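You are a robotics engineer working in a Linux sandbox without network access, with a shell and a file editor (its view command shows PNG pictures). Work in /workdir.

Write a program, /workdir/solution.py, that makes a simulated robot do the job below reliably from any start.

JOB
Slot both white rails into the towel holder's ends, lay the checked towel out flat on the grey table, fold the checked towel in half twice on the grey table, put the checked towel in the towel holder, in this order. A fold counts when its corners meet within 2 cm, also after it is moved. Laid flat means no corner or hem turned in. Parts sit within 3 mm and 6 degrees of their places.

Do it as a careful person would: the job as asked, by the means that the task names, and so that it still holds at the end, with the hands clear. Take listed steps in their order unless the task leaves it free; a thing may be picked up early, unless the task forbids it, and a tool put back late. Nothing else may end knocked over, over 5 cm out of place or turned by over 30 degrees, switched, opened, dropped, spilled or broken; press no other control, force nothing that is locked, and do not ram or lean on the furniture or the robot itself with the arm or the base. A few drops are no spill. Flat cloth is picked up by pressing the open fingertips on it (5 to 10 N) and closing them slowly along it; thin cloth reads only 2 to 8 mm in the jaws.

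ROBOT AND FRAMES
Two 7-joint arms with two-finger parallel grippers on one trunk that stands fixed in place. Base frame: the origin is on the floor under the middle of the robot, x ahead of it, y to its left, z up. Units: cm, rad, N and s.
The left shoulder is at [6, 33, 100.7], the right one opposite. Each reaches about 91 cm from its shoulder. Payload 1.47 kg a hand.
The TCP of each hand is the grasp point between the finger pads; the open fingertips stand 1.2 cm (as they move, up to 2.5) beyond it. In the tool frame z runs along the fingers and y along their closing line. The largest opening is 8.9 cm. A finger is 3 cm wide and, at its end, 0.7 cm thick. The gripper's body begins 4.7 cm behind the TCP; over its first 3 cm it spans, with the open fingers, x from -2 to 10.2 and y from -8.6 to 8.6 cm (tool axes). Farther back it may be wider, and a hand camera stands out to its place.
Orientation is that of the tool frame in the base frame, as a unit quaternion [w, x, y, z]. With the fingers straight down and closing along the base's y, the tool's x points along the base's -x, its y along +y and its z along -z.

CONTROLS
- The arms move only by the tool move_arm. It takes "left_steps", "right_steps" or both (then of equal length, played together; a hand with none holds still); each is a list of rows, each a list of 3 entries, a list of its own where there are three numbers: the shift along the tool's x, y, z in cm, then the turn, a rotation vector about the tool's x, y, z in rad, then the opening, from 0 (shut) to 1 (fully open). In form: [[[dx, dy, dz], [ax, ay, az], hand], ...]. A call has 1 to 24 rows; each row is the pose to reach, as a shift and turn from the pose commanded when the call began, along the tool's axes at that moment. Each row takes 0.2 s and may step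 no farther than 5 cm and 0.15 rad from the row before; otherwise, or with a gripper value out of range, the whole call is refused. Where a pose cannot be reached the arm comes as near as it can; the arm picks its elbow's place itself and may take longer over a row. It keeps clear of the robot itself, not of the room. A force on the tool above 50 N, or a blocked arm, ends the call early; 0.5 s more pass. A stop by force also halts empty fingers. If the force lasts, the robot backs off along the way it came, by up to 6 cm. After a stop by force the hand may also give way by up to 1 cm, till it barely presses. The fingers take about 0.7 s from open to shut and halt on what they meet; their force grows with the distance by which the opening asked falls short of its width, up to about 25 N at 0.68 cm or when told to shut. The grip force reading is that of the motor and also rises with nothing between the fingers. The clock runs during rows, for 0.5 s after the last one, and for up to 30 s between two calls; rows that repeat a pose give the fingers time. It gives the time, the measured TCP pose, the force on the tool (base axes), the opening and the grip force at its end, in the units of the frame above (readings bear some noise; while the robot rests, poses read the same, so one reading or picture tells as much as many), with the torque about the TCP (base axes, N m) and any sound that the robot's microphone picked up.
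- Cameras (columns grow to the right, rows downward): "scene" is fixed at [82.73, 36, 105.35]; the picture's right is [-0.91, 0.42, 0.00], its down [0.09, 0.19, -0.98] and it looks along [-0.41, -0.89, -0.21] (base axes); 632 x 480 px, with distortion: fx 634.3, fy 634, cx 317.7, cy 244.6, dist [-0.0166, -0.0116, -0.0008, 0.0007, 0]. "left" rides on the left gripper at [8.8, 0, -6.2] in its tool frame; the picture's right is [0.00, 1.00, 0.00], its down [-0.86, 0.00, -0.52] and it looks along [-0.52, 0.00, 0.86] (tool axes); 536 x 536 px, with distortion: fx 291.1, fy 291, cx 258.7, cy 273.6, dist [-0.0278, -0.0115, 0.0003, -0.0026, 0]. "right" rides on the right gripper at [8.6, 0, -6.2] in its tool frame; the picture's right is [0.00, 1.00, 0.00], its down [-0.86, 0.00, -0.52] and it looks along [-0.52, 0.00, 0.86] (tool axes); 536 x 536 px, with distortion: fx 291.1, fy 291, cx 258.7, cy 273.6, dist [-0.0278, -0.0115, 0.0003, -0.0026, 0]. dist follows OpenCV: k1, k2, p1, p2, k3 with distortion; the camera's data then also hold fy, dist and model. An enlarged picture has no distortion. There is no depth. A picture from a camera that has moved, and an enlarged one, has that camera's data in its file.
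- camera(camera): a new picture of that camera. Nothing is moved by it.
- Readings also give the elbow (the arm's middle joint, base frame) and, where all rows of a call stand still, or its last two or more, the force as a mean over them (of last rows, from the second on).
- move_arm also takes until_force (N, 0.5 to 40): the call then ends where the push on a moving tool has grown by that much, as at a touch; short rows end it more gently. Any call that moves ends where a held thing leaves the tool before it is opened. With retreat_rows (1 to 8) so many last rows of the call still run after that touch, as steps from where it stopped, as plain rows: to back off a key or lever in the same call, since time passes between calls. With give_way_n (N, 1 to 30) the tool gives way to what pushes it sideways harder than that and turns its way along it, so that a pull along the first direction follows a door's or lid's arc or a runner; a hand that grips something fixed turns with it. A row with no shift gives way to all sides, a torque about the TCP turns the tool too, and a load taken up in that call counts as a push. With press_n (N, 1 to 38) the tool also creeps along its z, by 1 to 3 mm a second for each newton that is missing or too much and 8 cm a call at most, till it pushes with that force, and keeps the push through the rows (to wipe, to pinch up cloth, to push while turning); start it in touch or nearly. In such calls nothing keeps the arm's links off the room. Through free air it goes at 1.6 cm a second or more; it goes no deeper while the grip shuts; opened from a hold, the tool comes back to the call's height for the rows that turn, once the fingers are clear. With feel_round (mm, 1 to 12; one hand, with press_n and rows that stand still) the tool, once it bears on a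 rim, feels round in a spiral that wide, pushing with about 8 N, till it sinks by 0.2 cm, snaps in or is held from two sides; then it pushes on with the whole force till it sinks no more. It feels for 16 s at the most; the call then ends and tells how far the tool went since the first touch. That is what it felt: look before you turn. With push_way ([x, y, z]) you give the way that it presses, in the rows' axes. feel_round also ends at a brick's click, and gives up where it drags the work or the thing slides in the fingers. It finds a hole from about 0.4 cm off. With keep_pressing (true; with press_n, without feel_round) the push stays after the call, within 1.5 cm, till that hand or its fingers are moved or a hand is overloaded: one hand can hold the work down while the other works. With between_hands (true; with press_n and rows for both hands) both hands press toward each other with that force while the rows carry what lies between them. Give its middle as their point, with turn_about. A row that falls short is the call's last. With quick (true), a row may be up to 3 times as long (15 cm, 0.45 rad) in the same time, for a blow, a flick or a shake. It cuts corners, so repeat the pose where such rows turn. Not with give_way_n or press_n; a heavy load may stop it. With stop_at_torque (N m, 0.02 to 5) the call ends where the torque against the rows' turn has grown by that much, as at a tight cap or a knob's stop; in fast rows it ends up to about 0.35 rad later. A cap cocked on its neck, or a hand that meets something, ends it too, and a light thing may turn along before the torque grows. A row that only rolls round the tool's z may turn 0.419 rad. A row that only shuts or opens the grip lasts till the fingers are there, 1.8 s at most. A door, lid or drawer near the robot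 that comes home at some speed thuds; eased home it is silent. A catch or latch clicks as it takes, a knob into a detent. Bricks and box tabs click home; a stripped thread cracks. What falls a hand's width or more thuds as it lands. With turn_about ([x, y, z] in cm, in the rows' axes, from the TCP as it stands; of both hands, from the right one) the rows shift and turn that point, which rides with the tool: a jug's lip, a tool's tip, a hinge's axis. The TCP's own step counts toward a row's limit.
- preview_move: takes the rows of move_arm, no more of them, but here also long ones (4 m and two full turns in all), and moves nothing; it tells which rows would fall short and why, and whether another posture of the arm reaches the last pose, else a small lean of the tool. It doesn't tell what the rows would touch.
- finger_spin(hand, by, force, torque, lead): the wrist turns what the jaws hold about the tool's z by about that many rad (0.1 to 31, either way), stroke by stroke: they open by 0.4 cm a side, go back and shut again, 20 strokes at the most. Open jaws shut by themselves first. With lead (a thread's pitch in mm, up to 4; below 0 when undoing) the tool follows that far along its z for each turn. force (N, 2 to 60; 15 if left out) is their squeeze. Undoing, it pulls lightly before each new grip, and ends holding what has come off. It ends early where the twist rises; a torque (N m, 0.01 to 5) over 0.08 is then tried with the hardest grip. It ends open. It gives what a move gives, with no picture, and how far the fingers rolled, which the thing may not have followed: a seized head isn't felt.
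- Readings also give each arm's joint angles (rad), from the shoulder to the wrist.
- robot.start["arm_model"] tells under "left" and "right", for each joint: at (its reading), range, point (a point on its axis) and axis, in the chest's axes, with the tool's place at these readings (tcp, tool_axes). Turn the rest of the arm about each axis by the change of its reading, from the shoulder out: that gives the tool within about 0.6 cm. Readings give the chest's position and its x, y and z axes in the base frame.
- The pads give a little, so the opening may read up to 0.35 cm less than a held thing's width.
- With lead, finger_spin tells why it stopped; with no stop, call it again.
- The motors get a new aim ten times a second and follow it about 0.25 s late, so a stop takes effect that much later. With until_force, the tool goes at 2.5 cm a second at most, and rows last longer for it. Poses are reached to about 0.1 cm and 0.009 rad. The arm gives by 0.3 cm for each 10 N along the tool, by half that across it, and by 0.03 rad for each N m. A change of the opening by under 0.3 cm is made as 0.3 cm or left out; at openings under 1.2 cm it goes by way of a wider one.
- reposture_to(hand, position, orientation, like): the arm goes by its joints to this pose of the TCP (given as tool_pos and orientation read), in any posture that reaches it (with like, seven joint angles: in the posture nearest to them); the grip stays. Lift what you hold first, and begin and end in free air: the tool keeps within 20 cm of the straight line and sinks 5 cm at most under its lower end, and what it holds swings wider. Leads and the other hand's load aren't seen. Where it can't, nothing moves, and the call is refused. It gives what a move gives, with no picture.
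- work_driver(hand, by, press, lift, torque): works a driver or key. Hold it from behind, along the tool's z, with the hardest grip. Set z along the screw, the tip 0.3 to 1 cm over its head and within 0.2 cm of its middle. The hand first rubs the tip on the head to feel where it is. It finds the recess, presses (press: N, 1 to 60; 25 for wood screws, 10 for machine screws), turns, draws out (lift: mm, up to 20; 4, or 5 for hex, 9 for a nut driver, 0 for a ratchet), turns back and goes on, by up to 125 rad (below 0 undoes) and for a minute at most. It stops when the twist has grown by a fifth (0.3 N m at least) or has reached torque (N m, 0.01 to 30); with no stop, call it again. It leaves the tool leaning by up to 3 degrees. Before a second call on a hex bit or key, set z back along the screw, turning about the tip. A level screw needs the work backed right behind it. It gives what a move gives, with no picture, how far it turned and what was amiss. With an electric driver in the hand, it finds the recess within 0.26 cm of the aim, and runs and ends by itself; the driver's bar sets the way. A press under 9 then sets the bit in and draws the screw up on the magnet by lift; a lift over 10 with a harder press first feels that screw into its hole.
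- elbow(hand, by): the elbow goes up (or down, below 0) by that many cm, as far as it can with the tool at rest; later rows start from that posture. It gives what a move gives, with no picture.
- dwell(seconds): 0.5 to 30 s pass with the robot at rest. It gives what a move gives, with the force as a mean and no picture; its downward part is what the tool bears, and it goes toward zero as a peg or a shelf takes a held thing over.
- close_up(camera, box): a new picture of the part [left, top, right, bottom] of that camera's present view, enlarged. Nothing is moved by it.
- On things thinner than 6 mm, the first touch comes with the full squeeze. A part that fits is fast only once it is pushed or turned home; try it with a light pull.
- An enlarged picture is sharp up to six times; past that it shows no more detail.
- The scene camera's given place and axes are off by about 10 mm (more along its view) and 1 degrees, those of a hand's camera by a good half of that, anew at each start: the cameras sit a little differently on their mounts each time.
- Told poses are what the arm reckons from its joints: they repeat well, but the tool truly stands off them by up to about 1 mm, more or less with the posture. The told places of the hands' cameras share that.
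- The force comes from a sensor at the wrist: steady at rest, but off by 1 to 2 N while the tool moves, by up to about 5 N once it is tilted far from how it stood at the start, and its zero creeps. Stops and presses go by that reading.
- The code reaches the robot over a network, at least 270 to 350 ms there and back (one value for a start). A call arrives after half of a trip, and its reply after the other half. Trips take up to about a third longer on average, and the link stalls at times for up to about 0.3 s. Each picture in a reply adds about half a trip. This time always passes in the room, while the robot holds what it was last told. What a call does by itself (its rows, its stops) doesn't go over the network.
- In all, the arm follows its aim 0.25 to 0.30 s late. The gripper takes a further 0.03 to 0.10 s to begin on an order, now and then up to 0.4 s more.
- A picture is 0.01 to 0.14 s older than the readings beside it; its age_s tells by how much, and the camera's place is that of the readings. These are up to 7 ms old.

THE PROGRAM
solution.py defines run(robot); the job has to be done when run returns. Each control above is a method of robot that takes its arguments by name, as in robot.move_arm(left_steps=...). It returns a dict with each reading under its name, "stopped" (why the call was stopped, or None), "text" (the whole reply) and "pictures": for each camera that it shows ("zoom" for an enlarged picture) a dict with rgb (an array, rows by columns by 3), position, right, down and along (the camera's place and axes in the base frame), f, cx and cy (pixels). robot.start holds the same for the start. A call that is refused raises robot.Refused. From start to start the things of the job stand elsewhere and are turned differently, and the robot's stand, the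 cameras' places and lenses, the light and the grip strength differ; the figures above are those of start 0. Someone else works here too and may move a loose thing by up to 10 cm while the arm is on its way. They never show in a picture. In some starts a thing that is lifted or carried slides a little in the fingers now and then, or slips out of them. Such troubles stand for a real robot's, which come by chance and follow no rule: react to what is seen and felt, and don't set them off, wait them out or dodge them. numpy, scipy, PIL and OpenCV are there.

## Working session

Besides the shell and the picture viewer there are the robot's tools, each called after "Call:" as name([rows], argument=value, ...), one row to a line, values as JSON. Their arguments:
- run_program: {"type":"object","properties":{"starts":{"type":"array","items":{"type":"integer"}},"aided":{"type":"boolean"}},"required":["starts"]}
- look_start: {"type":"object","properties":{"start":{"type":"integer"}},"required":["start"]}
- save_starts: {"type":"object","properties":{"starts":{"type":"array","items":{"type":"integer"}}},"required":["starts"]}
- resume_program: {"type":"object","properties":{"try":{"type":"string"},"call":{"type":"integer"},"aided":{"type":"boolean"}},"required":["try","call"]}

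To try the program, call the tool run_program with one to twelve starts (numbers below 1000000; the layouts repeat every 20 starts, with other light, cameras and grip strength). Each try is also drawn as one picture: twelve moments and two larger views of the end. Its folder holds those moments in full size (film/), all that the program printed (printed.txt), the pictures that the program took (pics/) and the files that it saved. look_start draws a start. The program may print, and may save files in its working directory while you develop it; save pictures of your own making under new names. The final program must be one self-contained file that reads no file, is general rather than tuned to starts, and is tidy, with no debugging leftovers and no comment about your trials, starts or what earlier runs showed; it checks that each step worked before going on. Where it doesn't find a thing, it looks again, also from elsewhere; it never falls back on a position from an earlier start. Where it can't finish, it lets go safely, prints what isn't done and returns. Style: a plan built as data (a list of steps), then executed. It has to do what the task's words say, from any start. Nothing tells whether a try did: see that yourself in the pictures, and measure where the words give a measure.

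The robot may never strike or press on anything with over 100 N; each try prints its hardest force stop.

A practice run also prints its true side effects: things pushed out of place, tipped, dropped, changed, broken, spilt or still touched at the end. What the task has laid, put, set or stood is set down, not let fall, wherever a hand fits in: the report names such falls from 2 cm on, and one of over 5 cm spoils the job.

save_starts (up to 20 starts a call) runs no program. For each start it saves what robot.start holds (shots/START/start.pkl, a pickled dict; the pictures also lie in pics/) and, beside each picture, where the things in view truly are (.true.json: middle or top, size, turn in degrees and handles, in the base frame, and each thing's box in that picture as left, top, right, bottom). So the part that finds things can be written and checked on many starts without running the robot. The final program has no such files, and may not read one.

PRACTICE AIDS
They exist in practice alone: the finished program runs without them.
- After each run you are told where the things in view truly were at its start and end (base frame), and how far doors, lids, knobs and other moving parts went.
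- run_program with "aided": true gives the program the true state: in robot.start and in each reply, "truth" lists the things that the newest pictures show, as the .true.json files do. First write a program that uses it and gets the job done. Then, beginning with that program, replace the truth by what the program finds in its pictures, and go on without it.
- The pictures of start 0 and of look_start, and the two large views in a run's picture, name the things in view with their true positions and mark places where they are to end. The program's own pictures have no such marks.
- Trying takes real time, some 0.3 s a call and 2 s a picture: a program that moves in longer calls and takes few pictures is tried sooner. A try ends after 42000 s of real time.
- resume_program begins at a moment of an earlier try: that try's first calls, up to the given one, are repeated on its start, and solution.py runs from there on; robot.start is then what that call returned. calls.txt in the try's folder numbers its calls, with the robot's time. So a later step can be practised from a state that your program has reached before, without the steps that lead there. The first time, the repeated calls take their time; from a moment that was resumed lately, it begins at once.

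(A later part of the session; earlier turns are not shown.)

```bash
cd /workdir; cat src/70_folds.py; cat dev/h24.py
```

```text
# ---------------------------------------------------------------- folding the towel

CREASE_GAP, RIDGE_GAPS = 4.8, (4.1, 4.4, 4.8)
HEM_INSET, CLOSED_INSET = 1.8, 1.0
RIDGE_LIFT = 4.0
TWO_LAYERS_PINCHED, TWO_LAYERS_HUNG = (0.36, 1.0), 0.33
BRUSH, LOW_LEAN, RETREAT = 11.0, 0.75, 2.8


@dataclass
class Fold:
    """How a fold is made: the hands pinch the crease at both ends, lift it and lay it down toward the robot.

    turn is the hands' yaw against the way ahead, and landing tells what the place needs where the towel is laid.
    lean is how far the hands lie back as the towel first touches: the less it bends there, the less its layers shift.
    A double towel is laid down in one quick stroke, which gives its layers no time to shift.
    """
    double: bool
    turn: float
    lean: float
    landing: Needs


FIRST_FOLD = Fold(False, PI / 2, 0.6, Needs(
    (0.5, 1.1),
    (("anything", 3.5, (12, 15, 17, 17)), ("low things", 2, (18, 0, 18, 17)), ("tall things", 2, (22, 20, 25, 17))),
    ((SHOULDER["left"], (10, 0), 40, 67), (SHOULDER["right"], (-10, 0), 34, 67), (SHOULDER["right"], (-19, 15), 28, 99),
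     (SHOULDER["right"], (-11, -15), 34, 99),
     (np.zeros(2), (-19, 15), 28, 99), (SHOULDER["left"], (23, 15), 40, 78), (SHOULDER["right"], (23, -15), 40, 78))))
SECOND_FOLD = Fold(True, 3 * PI / 2, 1.4, Needs(
    (-0.35, 0.1),
    (("anything", 5, (9, 15, 14, 12)), ("low things", 2, (20, 0, 13, 13)), ("tall things", 2, (22, 9, 13, 21))),
    ((SHOULDER["left"], (20, 10), 40, 77), (SHOULDER["right"], (20, -10), 40, 77), (SHOULDER["left"], (-8, 10), 50, 99),
     (SHOULDER["right"], (-8, -10), 45, 99), (np.zeros(2), (-8, 0), 46, 99))))

Outline = collections.namedtuple("Outline", "ground distance length width stray taper notch")
HALF = Outline(TABLE_Z + 0.4, 36, 34.8, 25.2, 1.6, 1.5, None)
QUARTER = Outline(TABLE_Z + 0.8, 30, 24.7, 17.85, 1.3, 1.0, 1.65)
STOWED = Outline(FLOOR_Z + 0.8, 30, 25.2, 18.2, 1.5, 1.5, 1.8)


class Folder(TowelHands):
    """Folds the flat towel. packet is where it lies after a fold, facing along the crease to the left."""

    def __init__(self, arms, spreader):
        super().__init__(arms)
        self.spreader = spreader
        self.packet = self.crease = self.half = self.flap = None

    def find_crease(self, fold):
        """Finds the line that halves the towel's long sides; gives where the hands are to pinch it, along those sides."""
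        corners = self.spreader.cloth.quadrangle()[0]
        ends, sides = (corners[[0, 2]] + corners[[1, 3]]) / 2, corners[[0, 3]] - corners[[1, 2]]
        left, right = HEM_INSET, CLOSED_INSET if fold.double else HEM_INSET
        self.crease = Spot(ends.mean(0), nearest_turn(angle_of(ends[1] - ends[0]) - PI / 2, 0)).moved(0, (right - left) / 2)
        self.half = (np.linalg.norm(ends[1] - ends[0]) - left - right) / 2
        self.flap = np.linalg.norm(sides, axis=1).mean() / 2
        self.turns = dict.fromkeys(HANDS, fold.turn + nearest_turn(angle_of(sides.sum(0)) - self.crease.angle, 0))
        log("crease", self.crease.centre, math.degrees(self.crease.angle), "skew", 1000 * (self.turns["left"] - fold.turn))
        self.arms.go(self.pair(self.crease, self.half + 4, 21, gap=CREASE_GAP))
        return {hand: (self.crease.at(0, SIDE[hand] * self.half), self.crease.angle + self.turns[hand]) for hand in HANDS}

    def pinch_single(self):
        self.pinch(self.find_crease(FIRST_FOLD), CREASE_GAP)
        truth('scene')

    def pinch_double(self):
        """Raises a ridge in both layers from the edge where they are joined, and then pinches it at the hems.

        If the lower layer is not caught, the ridge is laid flat again.
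        """
        places = self.find_crease(SECOND_FOLD)
        point, yaw = places["right"]
        self.pinch({"right": places["right"]}, CREASE_GAP)
        span = 2 * self.half - 3
        lifted = self.crease.at(0, span - math.sqrt(span**2 - RIDGE_LIFT**2) - self.half)
        self.move({"right": fingertips_at("right", at_height(lifted, TABLE_Z + 0.3 + RIDGE_LIFT), yaw, 0.0)}, step=1.4)
        if self.arms.width("right") > TWO_LAYERS_HUNG:
            for gap in RIDGE_GAPS:
                with contextlib.suppress(Missed):
                    self.pinch({"left": places["left"]}, gap, *TWO_LAYERS_PINCHED)
                    truth('scene')
                    return
                truth('scene')
        self.move({"right": fingertips_at("right", at_height(point, TABLE_Z + 0.4), yaw, 0.0)}, step=1.4)
        self.unpinch(["right"], CREASE_GAP)
        raise Missed("the jaws do not catch the lower layer")

    def fold_path(self, fold, landing, lean):
        """The legs that carry the hanging towel to a landing, brush it down there, jerk it straight and leave it.

        The jerk takes up the slack that friction would leave in the outer layers. Each stage of the last three
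        is a way ahead of where the crease is to lie, a height and a lean.
        """
        crease, drop, low = self.crease, self.flap - 1.2, min(lean, LOW_LEAN)
        end = landing.moved(-drop / 2)
        start = end.moved(drop + BRUSH + 3)
        carry = [self.pair(Spot(crease.centre + share * (start.centre - crease.centre), crease.angle + share * (start.angle - crease.angle)),
                           self.half, drop + 4) for share in np.linspace(0, 1, 5)] + [self.pair(start, self.half, drop + 4, lean)]
        brush = [(drop + BRUSH + 2, drop + 1.2, lean)]
        jerk = [(3.5, 2, low), (1.5, 1.2, low), (0.5, 1, low), (0, 0.8, low)]
        if fold.double:
            jerk[:0] = [(drop + 2, drop - 5, lean), (9.5, 4, (lean + low) / 2), (7.5, 1.5, low), (7.5, 1.5, low),
                        (10, 2.3, low), (13, 3, low), (13, 3, low)]
        else:
            brush += [(drop + 2, drop - 3.5, lean), (9, 3.5, (lean + low) / 2), (7.5, 1.5, low), (13, 3, low)]
        leave = [(-RETREAT * math.sin(low), 0.35 + RETREAT * math.cos(low), low), (4, 19, low)]
        return carry, *([self.pair(end.moved(ahead), self.half, height, leant, gap) for ahead, height, leant in part]
                        for part, gap in ((brush, 0.0), (jerk, 0.0), (leave, 1.5)))

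    def choose_landing(self, fold):
        """The best place for the folded towel that the arms can follow it to, and the lean that they manage there."""
        landings = list(self.spreader.table.spots(*fold.landing))
        for k, less in sorted(itertools.product(range(len(landings)), range(4)), key=lambda way: way[0] + 5 * way[1]):
            way = landings[k], fold.lean * (1 - 0.15 * less)
            if self.arms.can_go(*itertools.chain(*self.fold_path(fold, *way))):
                return way
        return landings[0], 0.3

    def fold(self, fold):
        """Lifts the pinched crease and lays the towel down."""
        landing, lean = self.choose_landing(fold)
        log("landing", landing.centre, math.degrees(landing.angle), lean)
        carry, brush, jerk, leave = self.fold_path(fold, landing, lean)
        self.move(carry[0], step=2.5)
        truth('scene')
        if fold.double and min(self.arms.width(hand) for hand in HANDS) < TWO_LAYERS_HUNG:
            raise Slipped("the lower layer has left the jaws")
        self.move(*carry[1:], step=2, rest=3)
        self.move(*brush, step=2)
        log("hover", [self.arms.readings[hand + "_joint angles"] for hand in HANDS])
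        truth('scene')
        self.arms.step_through(jerk, quick=True)
        log("laid", [self.arms.readings[hand + "_joint angles"] for hand in HANDS])
        truth('scene')
        self.spreader.where, self.packet = landing.centre, Spot(landing.centre, landing.angle + PI / 2)
        self.arms.holding.clear()
        self.arms.go({hand: self.arms.shifted(hand, 0, 1.5) for hand in HANDS})
        with contextlib.suppress(OutOfReach):
            self.arms.go(leave[0], step=1)
            self.arms.go(leave[1])
        log("left", [self.arms.readings[hand + "_joint angles"] for hand in HANDS])
        self.arms.park()

    def check(self, outline):
        """Sees that the folded towel has no more than the outline that it has when its corners meet."""
        cloth = self.spreader.observe(outline.distance, outline.ground)
        corners, stray = cloth.quadrangle()
        self.packet = Spot(corners.mean(0), nearest_turn(angle_of((corners[[0, 3]] - corners[[1, 2]]).sum(0)), self.packet.angle))
        dump("packet", self.packet)
        sides, (length, width) = side_lengths(corners), cloth.chart.box_round(cloth.mask)[2:]
        log("folded", sides, stray, (length, width), corners.ravel())
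        truth()
        if (stray > outline.stray or length > outline.length or width > outline.width or abs(sides[1] - sides[3]) > outline.taper or
                (outline.notch and self.measure_notch(corners, outline.ground) > outline.notch)):
            raise Trouble("the towel's corners do not meet")
        if outline is not STOWED and self.spreader.table.room(corners, "low things").min() < 0:
            raise Trouble("the folded towel does not lie on the bare table")

    def measure_notch(self, corners, ground):
        """Looks closely at the place where the towel's four corners lie on each other."""
        k = np.argmin(np.linalg.norm(corners - self.packet.at(TOWEL_LENGTH / 4, -TOWEL_WIDTH / 4), axis=1))
        view = self.spreader.eye.look(corners[k], 21)
        dump("corner", (view, corners, k))
        cloth = Cloth(view, corners[k], self.spreader.table.edge, ground)
        notch = cloth.notch(corners[k], [unit(corners[(k + side) % 4] - corners[k]) for side in (-1, 1)])
        log("notch", notch)
        return notch


_HOLDERS = np.array([[51.0,-52.3],[42.1,-55.4],[44.4,-49.7],[49.5,-47.7],[43.1,-46.6],[48.4,-42.4],[47.6,-45.7],[59.2,-48.1],[55.4,-29.6],[41.6,-49.0],[56.8,-55.3],[55.1,-57.5],[48.4,-33.4],[47.0,-60.3],[48.7,-38.6],[56.2,-51.6],[44.7,-53.3],[52.0,-41.1],[50.9,-49.9],[47.1,-39.7]])
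# right: inset, pressed gaps, rise; left: inset, pressed gaps, press, rise
VARIANTS = [((1.0, [4.8, 0], 0), (1.8, [6.2, 5.0, 3.8, 2.7], 10, 0.45)),
            ((0.6, [4.8, 0], 0), (3.0, [4.8, 3.6, 2.4, 1.3, 0], 7, 0)),
            ((1.0, [4.8, 1.4], 0.3), (1.2, [4.8, 3.6, 2.4, 1.4], 7, 0.3))]
_V = [0]
def draw_in(self, C0, tag):
    C = truth('scene')
    if C is None or C0 is None: return C
    n = heading(self.crease.angle); side = (C0[:, :2] - self.crease.centre) @ n
    order = sorted(range(4), key=lambda k: (side[k] > 0, -C0[k, 2]))
    d = -np.sign(side) * ((C - C0)[:, :2] @ n)
    log('DRAW', tag, 'ids', order, 'near T,L far T,L', d[order], 'reach', abs((C[:, :2] - self.crease.centre) @ n)[order], [self.arms.width(h) for h in HANDS])
    return C
def staged(self, hand, point, yaw, gaps, press, rise, C0):
    arms = self.arms
    over = lambda z: {hand: fingertips_at(hand, at_height(point, z), yaw, gaps[0])}
    arms.go(over(HOVER_Z), rest=1)
    self.descend(over(TABLE_Z + 0.4))
    if hand == 'left':
        self.work_jaws([hand], [gaps[0]] * 3, press_n=press); arms.call('camera', camera='left')
    for a, b in zip(gaps, gaps[1:]):
        rows = [a, *np.linspace(a, 1.4, 6), 0.0] if a - b > 4 else [a, 0.0] if b == 0 else [a, *np.linspace(a, b, round((a - b) / 0.6) + 1), b]
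        self.work_jaws([hand], rows, press_n=press)
        draw_in(self, C0, f'{hand} {b}')
        if hand == 'left': arms.call('camera', camera='left')
    if rise:
        pos, axes = arms.pos(hand) + [0, 0, rise], arms.axes(hand)
        arms.play([{hand: (pos, axes, g)} for g in [gaps[-1], *np.arange(gaps[-1] - 0.6, 1.3, -0.6), 0.0]])
        draw_in(self, C0, f'{hand} shut')
        if hand == 'left': arms.call('camera', camera='left')
    log('pinch', [(hand, arms.fingertips(hand), arms.width(hand), arms.force(hand)[2], arms.here(hand).lean)])
def pinch_double(self):
    arms = self.arms
    places = self.find_crease(SECOND_FOLD)
    (ri, rg, rr), (li, lg, lp, lr) = VARIANTS[_V[0] % 3]
    log('VARIANT', _V[0] % 3); _V[0] += 1
    full = self.half + CREASE_INSET
    self.half = full - (ri + li) / 2
    self.crease = self.crease.moved(0, (ri - li) / 2)
    point, yaw = self.crease.at(0, -self.half), places['right'][1]
    C0 = truth('scene')
    staged(self, 'right', point, yaw, rg, PRESS, rr, C0)
    arms.holding.add('right')
    span = 2 * full - 3.6 - 3
    lifted = self.crease.at(0, span - math.sqrt(span**2 - RIDGE_LIFT**2) - self.half)
    self.move({"right": fingertips_at("right", at_height(lifted, TABLE_Z + 0.3 + RIDGE_LIFT), yaw, 0.0)}, step=1.4)
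    C0 = draw_in(self, C0, 'lifted')
    if arms.width("right") > TWO_LAYERS_HUNG:
        for k in range(3):
            staged(self, 'left', self.crease.at(0, self.half), yaw, lg, lp, lr, C0)
            if 0.43 < arms.width('left') < 1.0:
                arms.holding.add('left'); return
            self.unpinch(['left'], min(lg[0], 4.8), HOVER_Z)
            draw_in(self, C0, 'undone')
            _, lg, lp, lr = VARIANTS[(_V[0] + k) % 3][1]
    self.move({"right": fingertips_at("right", at_height(point, TABLE_Z + 0.4), yaw, 0.0)}, step=1.4)
    self.unpinch(["right"], CREASE_GAP)
    raise Missed("the jaws do not catch the lower layer")
Folder.pinch_double = pinch_double
_begin = begin
def begin(step):
    if _ARMS[0].readings['t'] > CAP and ('a corner' in step.name or 'rail' in step.name or 'flat' in step.name): raise SystemError('time')
    _begin(step)
CAP = 560
def run(robot):
    h = [t for t in robot.start['truth'] if t['name'] == 'towel holder' and 'centre' in t]
    if h: _V[0] = int(np.linalg.norm(_HOLDERS - h[0]['centre'][:2], axis=1).argmin())
    arms = Arms(robot)
    try: print([s.name for s in execute(make_plan(arms), arms)])
    except SystemError: print('time cap')
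```

```bash
cd /workdir; cat src/10_arms.py; cat src/90_plan.py; cat dev/log.py; cat dev/h9.py; wc -l src/*
```

```text
# ---------------------------------------------------------------- arms

SHOULDER = {"left": np.array([6.0, 33.0, 100.7]), "right": np.array([6.0, -33.0, 100.7])}
WRIST_BACK, WRIST_ASIDE, WRIST_RANGE = 24.68, 7.6, 63.8
FULL_GAP, FINGER_WIDTH, FINGER_THICKNESS = 8.89, 3.0, 0.7
ROWS_PER_CALL = 24
ROW_TURN = 0.135


def orientation(yaw, lean=(0.0, 0.0)):
    """Tool axes with the fingers down, turned by yaw and then leant toward the given (x, y).

    At yaw 0 the jaws close along y and the camera is on the robot's side.
    """
    tip = Rotation.from_rotvec([lean[1], -lean[0], 0.0])
    return (tip * Rotation.from_euler("z", yaw)).as_matrix() @ np.diag([-1.0, 1.0, -1.0])


def outward(hand, pos):
    return unit(np.asarray(pos)[:2] - SHOULDER[hand][:2])


def easy_yaw(hand, pos):
    """The yaw in the middle of the wrist's range."""
    return angle_of(outward(hand, pos)) + PI


def closing_yaw(hand, pos, line):
    """The easier of the two yaws that close the jaws along this line."""
    return nearest_turn(angle_of(line) - PI / 2, easy_yaw(hand, pos))


def stretch(hand, pos, axes):
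    """How far the wrist is from the shoulder in this pose."""
    span = np.asarray(pos) - WRIST_BACK * axes[:, 2] - SHOULDER[hand]
    along = span @ axes[:, 2]
    return math.hypot(along, math.sqrt(max(span @ span - along**2, 0.0)) - WRIST_ASIDE)


def lean_to_reach(hand, pos, lean=(0.0, 0.0), way=None, limit=WRIST_RANGE):
    """The given lean, with as little added along way (default: outward) as brings pos into reach."""
    out = outward(hand, pos)
    way = out if way is None else unit(way) * math.copysign(1.0, np.dot(way, out))
    lean = np.asarray(lean, float)
    amounts = np.arange(0.0, 1.8, 0.01)
    spans = []
    for amount in amounts:
        spans.append(stretch(hand, pos, orientation(0.0, lean + amount * way)))
        if spans[-1] <= limit:
            break
    return lean + amounts[int(np.argmin(spans))] * way


def tip_length(gap):
    """How far the fingertips stand beyond the TCP at this opening."""
    return 2.5 - 0.0155 * gap**2


@dataclass
class Aim:
    """Where a hand is to go. A yaw or gap of None stays as it is."""
    pos: np.ndarray
    yaw: float = None
    gap: float = None
    lean: tuple = (0.0, 0.0)

    @classmethod
    def of(cls, pos, axes):
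        fingers = axes[:, 2]
        sideways = np.linalg.norm(fingers[:2])
        lean = fingers[:2] * math.atan2(sideways, -fingers[2]) / max(sideways, 1e-9)
        turn = orientation(0.0, lean).T @ axes
        return cls(pos, -math.atan2(turn[1, 0], turn[0, 0]), None, lean)


def fingertips_at(hand, point, yaw, gap=None, lean=(0.0, 0.0)):
    """The pose that has the fingertips over this point, with their lowest edge at its height.

    Near the table the hand leans for reach across its closing line, so that both fingers stay level.
    """
    pos, length = np.asarray(point, float) + [0, 0, 2.5], tip_length(gap or 0.0)
    half_size = np.array([FINGER_WIDTH / 2, (gap or 0.0) / 2 + FINGER_THICKNESS])
    low = point[2] < TABLE_Z + 10 and abs(heading(yaw) @ outward(hand, pos)) > 0.5
    for _ in range(3):
        full_lean = lean_to_reach(hand, pos, lean, heading(yaw) if low else None)
        axes = orientation(yaw, full_lean)
        pos = point - length * axes[:, 2] + [0, 0, half_size @ abs(axes[2, :2])]
    return Aim(pos, yaw, gap, full_lean)


PARKED = {"left": Aim(np.array([28.0, 38.0, 108.0]), PI, FULL_GAP),
          "right": Aim(np.array([21.0, -66.0, 108.0]), PI, FULL_GAP)}
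PLAIN_POSTURE = {"left": [-0.2, 0.0, 0.0, 2.1, 0.0, 1.2, 0.0], "right": [-1.1, -0.2, 0.0, 2.1, 0.0, 1.2, 0.0]}
CLEAR_Z = 98.0


class Arms:
    """Moves the hands along straight legs and keeps their latest readings."""

    def __init__(self, robot):
        self.robot = robot
        self.readings = dict(robot.start)
        self.gap = {hand: self.width(hand) for hand in HANDS}
        self.holding = set()

    def call(self, control, **arguments):
        try:
            reply = getattr(self.robot, control)(**arguments)
        except self.robot.Refused as refusal:
            raise Trouble(f"{control} was refused: {refusal}") from refusal
        if control != "preview_move":
            self.readings.update(reply)
        return reply

    def pos(self, hand):
        return np.array(self.readings[hand + "_tool_pos"], float)

    def axes(self, hand):
        w, x, y, z = self.readings[hand + "_orientation"]
        return Rotation.from_quat([x, y, z, w]).as_matrix()

    def width(self, hand):
        return self.readings[hand + "_gripper_width"]

    def force(self, hand):
        return np.array(self.readings[hand + "_wrist_force"], float)

    def here(self, hand):
        """The present pose as an Aim."""
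        aim = Aim.of(self.pos(hand), self.axes(hand))
        roll = self.readings[hand + "_joint angles"][6] * (1 if hand == "left" else -1)
        return replace(aim, yaw=nearest_turn(aim.yaw, easy_yaw(hand, aim.pos) + roll, 2 * PI), gap=self.gap[hand])

    def _frames(self, legs, step):
        """Poses, one for each row, that lead through the legs; a leg maps hands to Aims."""
        last = {hand: self.here(hand) for leg in legs for hand in leg}
        frames = []
        for leg in legs:
            goal = dict(last)
            for hand, aim in leg.items():
                pos = np.asarray(aim.pos, float)
                yaw = last[hand].yaw if aim.yaw is None else nearest_turn(aim.yaw, easy_yaw(hand, pos), 2 * PI)
                goal[hand] = Aim(pos, yaw, last[hand].gap if aim.gap is None else aim.gap, lean_to_reach(hand, pos, aim.lean))
            count = max(max(np.linalg.norm(goal[hand].pos - last[hand].pos) / step,
                            math.hypot(goal[hand].yaw - last[hand].yaw,
                                       np.linalg.norm(goal[hand].lean - last[hand].lean)) / ROW_TURN, 1)
                        for hand in goal)
            while True:
                part = [{hand: self._between(hand, last[hand], goal[hand], share) for hand in goal}
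                        for share in np.linspace(0, 1, math.ceil(count) + 1)]
                turns = [Rotation.from_matrix(a[hand][1].T @ b[hand][1]).magnitude()
                         for a, b in zip(part, part[1:]) for hand in goal]
                if max(turns) <= ROW_TURN or count > 150:
                    break
                count *= 1.15
            frames += part[1:]
            last = goal
        return frames

    @staticmethod
    def _between(hand, start, end, share):
        pos = start.pos + share * (end.pos - start.pos)
        lean = lean_to_reach(hand, pos, start.lean + share * (end.lean - start.lean), limit=WRIST_RANGE + 0.7)
        return pos, orientation(start.yaw + share * (end.yaw - start.yaw), lean), end.gap

    def _rows(self, frames):
        rows = {}
        for hand in frames[0]:
            pos, axes = self.pos(hand), self.axes(hand)
            rows[hand + "_steps"] = [
                [(axes.T @ (p - pos)).tolist(), Rotation.from_matrix(axes.T @ r).as_rotvec().tolist(),
                 float(np.clip(gap / FULL_GAP, 0, 1))] for p, r, gap in (frame[hand] for frame in frames)]
        return rows

    def _away(self, frame):
        """How far the hands are from a frame; a radian counts as 5 cm."""
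        return max(math.dist(pos, self.pos(hand)) + 5 * Rotation.from_matrix(axes.T @ self.axes(hand)).magnitude()
                   for hand, (pos, axes, _) in frame.items())

    def play(self, frames, **options):
        """Runs the frames. True if they all ran, False if a touch that was asked for ended them.

        After a row that falls just short, the rest still run.
        """
        while frames:
            part, frames = frames[:ROWS_PER_CALL], frames[ROWS_PER_CALL:]
            reply = self.call("move_arm", **self._rows(part), **options)
            self.gap.update({hand: frame[2] for hand, frame in part[-1].items()})
            stopped, reached = reply["stopped"], min(range(len(part)), key=lambda k: self._away(part[k]))
            if stopped and "left the tool" in stopped:
                if any(f"{hand} hand" in stopped for hand in self.holding):
                    raise Slipped(stopped)
                frames = part[reached:] + frames
            elif stopped and "until_force" in options and "limit" not in stopped:
                return False
            elif stopped:
                raise (OutOfReach if "blocked" in stopped else Trouble)(stopped)
            elif "out of reach" in reply["text"]:
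                log("SHORT", reply["t"], reached, len(part), self._away(part[reached]), [line for line in reply["text"].splitlines() if "out of reach" in line], [reply[hand + "_joint angles"] for hand in part[0]])
                if self._away(part[reached]) > 1.8:
                    raise OutOfReach(next(line for line in reply["text"].splitlines() if "out of reach" in line))
                frames = part[reached + 1:] + frames
        return True

    def go(self, *legs, step=4.5, rest=0, **options):
        """Moves through the legs, at most step a row, then rests for so many rows."""
        frames = self._frames(legs, step)
        return self.play(frames + frames[-1:] * rest, **options)

    def step_through(self, legs, **options):
        """Moves through the legs with one row for each."""
        self.play([{hand: (aim.pos, orientation(aim.yaw, aim.lean), aim.gap) for hand, aim in leg.items()} for leg in legs], **options)

    def can_go(self, *legs):
        frames = self._frames(legs, 4.5)
        keep = np.unique(np.linspace(0, len(frames) - 1, ROWS_PER_CALL).round().astype(int))
        return "every row is in reach" in self.call("preview_move", **self._rows([frames[i] for i in keep]))

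    def shifted(self, hand, shift, gap=None):
        """The Aim that moves a hand by a shift without turning it."""
        return Aim(self.pos(hand) + shift, None, gap, self.here(hand).lean)

    def is_parked(self, hand):
        joints = np.subtract(self.readings[hand + "_joint angles"], PLAIN_POSTURE[hand])
        return math.dist(self.pos(hand), PARKED[hand].pos) < 2 and abs(joints[:6]).max() < 1.0

    def park(self, hands=HANDS):
        """Lifts these hands and takes them aside. An arm that has got twisted goes back to its plain posture."""
        hands = [hand for hand in hands if not self.is_parked(hand)]
        if hands:
            with contextlib.suppress(OutOfReach):
                self.go({hand: self.shifted(hand, [0, 0, max(0.0, CLEAR_Z - self.pos(hand)[2])]) for hand in hands},
                        {hand: PARKED[hand] for hand in hands})
        hands = [hand for hand in hands if not self.is_parked(hand)]
        for hand, out in itertools.product(hands, (10, 0, -10)):
            pos = self.pos(hand)
            if pos[2] < CLEAR_Z - 4:
                with contextlib.suppress(OutOfReach):
                    self.go({hand: Aim(at_height(pos[:2] + out * outward(hand, pos), CLEAR_Z))})
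        for hand in hands:
            log("REPOSTURE", hand, self.readings["t"], self.pos(hand), self.readings[hand + "_joint angles"])
            x, y, z, w = Rotation.from_matrix(orientation(PARKED[hand].yaw)).as_quat()
            self.call("reposture_to", hand=hand, position=PARKED[hand].pos.tolist(), orientation=[w, x, y, z], like=PLAIN_POSTURE[hand])
            log("   ->", self.readings["t"], self.pos(hand), self.readings[hand + "_joint angles"])

    def fingertips(self, hand):
        return self.pos(hand) + tip_length(self.width(hand)) * self.axes(hand)[:, 2]


# ---------------------------------------------------------------- the plan

PATIENCE = 2400.0


@dataclass
class Step:
    """act raises Trouble unless it has worked. The hands are then freed, and the work goes back to a named step.

    Where back_to names several, they take turns from one failure to the next.
    """
    name: str
    act: Callable
    free_hands: Callable
    back_to: list
    tries: int = 8


def clear_away(arms):
    """Opens both hands and takes them away from the work."""
    arms.holding.clear()
    arms.go({hand: arms.shifted(hand, 0, FULL_GAP) for hand in HANDS})
    arms.park()


def make_plan(arms):
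    eye = Eye(arms)
    work, spreader = HolderWork(arms, eye), Spreader(arms, eye)
    folder = Folder(arms, spreader)
    stower = Stower(arms, folder, work)
    clear, put_down = partial(clear_away, arms), spreader.put_down
    log(keep(arms, eye, work, spreader, folder, stower))
    aside, rails, survey = "take the hands aside", "find the rails", "find room on the table"
    hang, flat, stowed = "take the towel by a corner", "lay the towel flat", "see that it lies folded in the holder"
    half, quarter = "see that the first fold meets", "see that the second fold meets"
    return [
        Step(aside, arms.park, clear, [aside]),
        Step("calibrate the camera", work.calibrate, clear, [aside]),
        Step(rails, work.inspect, clear, [rails]),
        Step("slot the first rail", partial(work.fill, 1), clear, [rails]),
        Step("slot the second rail", partial(work.fill, 2), clear, [rails]),
        Step(survey, lambda: spreader.survey(work.holder), clear, [survey]),
        Step(hang, spreader.take_corner, put_down, [hang]),
        Step("take the opposite corner", spreader.take_diagonal, put_down, [hang], 12),
        Step("take it by a hem", spreader.take_hem, put_down, [hang], 12),
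        Step("lay it down by that hem", spreader.lay_back, put_down, [hang]),
        Step(flat, spreader.lay_flat, put_down, [hang]),
        Step("pinch its middle", folder.pinch_single, put_down, [flat]),
        Step("fold it in half", partial(folder.fold, FIRST_FOLD), put_down, [hang]),
        Step(half, partial(folder.check, HALF), clear, [flat]),
        Step("pinch its new middle", folder.pinch_double, put_down, [half, flat], 12),
        Step("fold it in half again", partial(folder.fold, SECOND_FOLD), put_down, [hang]),
        Step("look at the holder again", stower.confirm_holder, clear, [rails]),
        Step(quarter, partial(folder.check, QUARTER), clear, [hang]),
        Step("slide the folded towel up to the holder", stower.line_up, clear, [quarter]),
        Step("gather its closed edge", stower.scoop, clear, [quarter]),
        Step("draw it into the holder", stower.tow, put_down, [quarter]),
        Step(stowed, stower.check, clear, [hang]),
        Step("take the hands clear", clear, clear, [stowed]),
    ]


def execute(plan, arms):
    """Works through the plan; gives the steps that are left undone."""
    names, failures, index = [step.name for step in plan], collections.Counter(), 0
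    while index < len(plan):
        step = plan[index]
        try:
            log(begin(step))
            step.act()
            index += 1
        except Trouble as trouble:
            print(f"Could not {step.name}: {trouble}.")
            log("TROUBLE", repr(trouble))
            with contextlib.suppress(Trouble):
                step.free_hands()
            index = names.index(step.back_to[failures[step.name] % len(step.back_to)])
            failures[step.name] += 1
            if failures[step.name] == step.tries or arms.readings["t"] > PATIENCE:
                break
    return plan[index:]


def run(robot):
    arms = Arms(robot)
    undone = execute(make_plan(arms), arms)
    if undone:
        with contextlib.suppress(Trouble):
            clear_away(arms)
        print("Not done: " + "; ".join(step.name for step in undone) + ".")
    else:
        print("The rails are slotted, and the folded towel is in the holder.")


import pickle
LOG = open('log.txt', 'w')
np.set_printoptions(precision=2, suppress=True, linewidth=250, legacy='1.25')
def _r(a): return round(a, 2) if isinstance(a, float) else [_r(b) for b in a] if isinstance(a, (list, tuple)) else a
def log(*a):
    if a and a[0] is not None: print(*map(_r, a), file=LOG, flush=True)
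_N = [0]
_KINDS = (View, Body, Spot, Table, Chart, Corner)
def _plain(o):
    if isinstance(o, (list, tuple)): return [_plain(b) for b in o]
    if isinstance(o, _KINDS): return dict({k: _plain(v) for k, v in o.__dict__.items()}, _class=type(o).__name__)
    return o
def _unplain(o):
    if isinstance(o, list): return [_unplain(b) for b in o]
    if isinstance(o, dict) and '_class' in o:
        x = object.__new__(globals()[o['_class']]); x.__dict__.update({k: _unplain(v) for k, v in o.items() if k != '_class'}); return x
    return o
def dump(name, o):
    _N[0] += 1; pickle.dump(_plain(o), open(f'dump_{_N[0]:02d}_{name}.pkl', 'wb'))
_ARMS = []
_STATE = ['mount', 'holder', 'held', 'filled', 'table', 'lane', 'where', 'tail', 'strung_out', 'trail', 'landing', 'packet', 'crease', 'half', 'flap', 'turns', 'way']
def keep(*things): _ARMS[:] = things
def begin(step):
    t = _ARMS[0].readings['t']
    log('STEP', step.name, t)
    pickle.dump([{k: _plain(v) for k, v in x.__dict__.items() if k in _STATE} for x in _ARMS[1:]], open(f'state_{t:06.1f}.pkl', 'wb'))
def restore(state):
    for x, d in zip(_ARMS[1:], state): x.__dict__.update({k: _unplain(v) for k, v in d.items()})
def truth(cam='right'):
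    r = _ARMS[0].call('camera', camera=cam) if cam == 'scene' else _ARMS[0].readings
    t = [t for t in r.get('truth', []) if t['name'] == 'checked towel']
    if t:
        C = np.array(t[0]['own_corners'])
        log('   TRUTH', (C - [*C.mean(0)[:2], 74]).round(1).tolist(), C.mean(0)[:2], t[0]['lies_open'], t[0]['top_z'], 'pairs', np.array([np.linalg.norm(C[i] - C[j]) for i, j in ((0, 3), (1, 2), (0, 1), (3, 2), (0, 2), (1, 3))]).round(1))
        return C
_SCENE = []
def peek(point, w=60, tag=''):
    arms = _ARMS[0]
    if not _SCENE: _SCENE.append(View(arms.call('camera', camera='scene')['pictures']['scene'], np.zeros(6)))
    u, v = _SCENE[0].project(np.asarray(point, float)[None])[0]
    u, v = np.clip(u, w, 631 - w), np.clip(v, w * .75, 479 - w * .75)
    r = arms.call('close_up', camera='scene', box=[int(u - w), int(v - w * .75), int(u + w), int(v + w * .75)])
    log('peek', tag, r.get('t', arms.readings['t']))
_begin = begin
def begin(step):
    if _ARMS[0].readings['t'] > CAP and ('a corner' in step.name or 'rail' in step.name or 'flat' in step.name): raise SystemError('time')
    _begin(step)
CAP = 900
def run(robot):
    arms = Arms(robot)
    try: print([s.name for s in execute(make_plan(arms), arms)])
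    except SystemError: print('time cap')
    76 src/00_head.py
   249 src/10_arms.py
   146 src/20_view.py
   288 src/30_holder.py
   302 src/40_rails.py
   257 src/50_cloth.py
   479 src/60_towel.py
   170 src/70_folds.py
   162 src/80_stow.py
    92 src/90_plan.py
  2221 total
```

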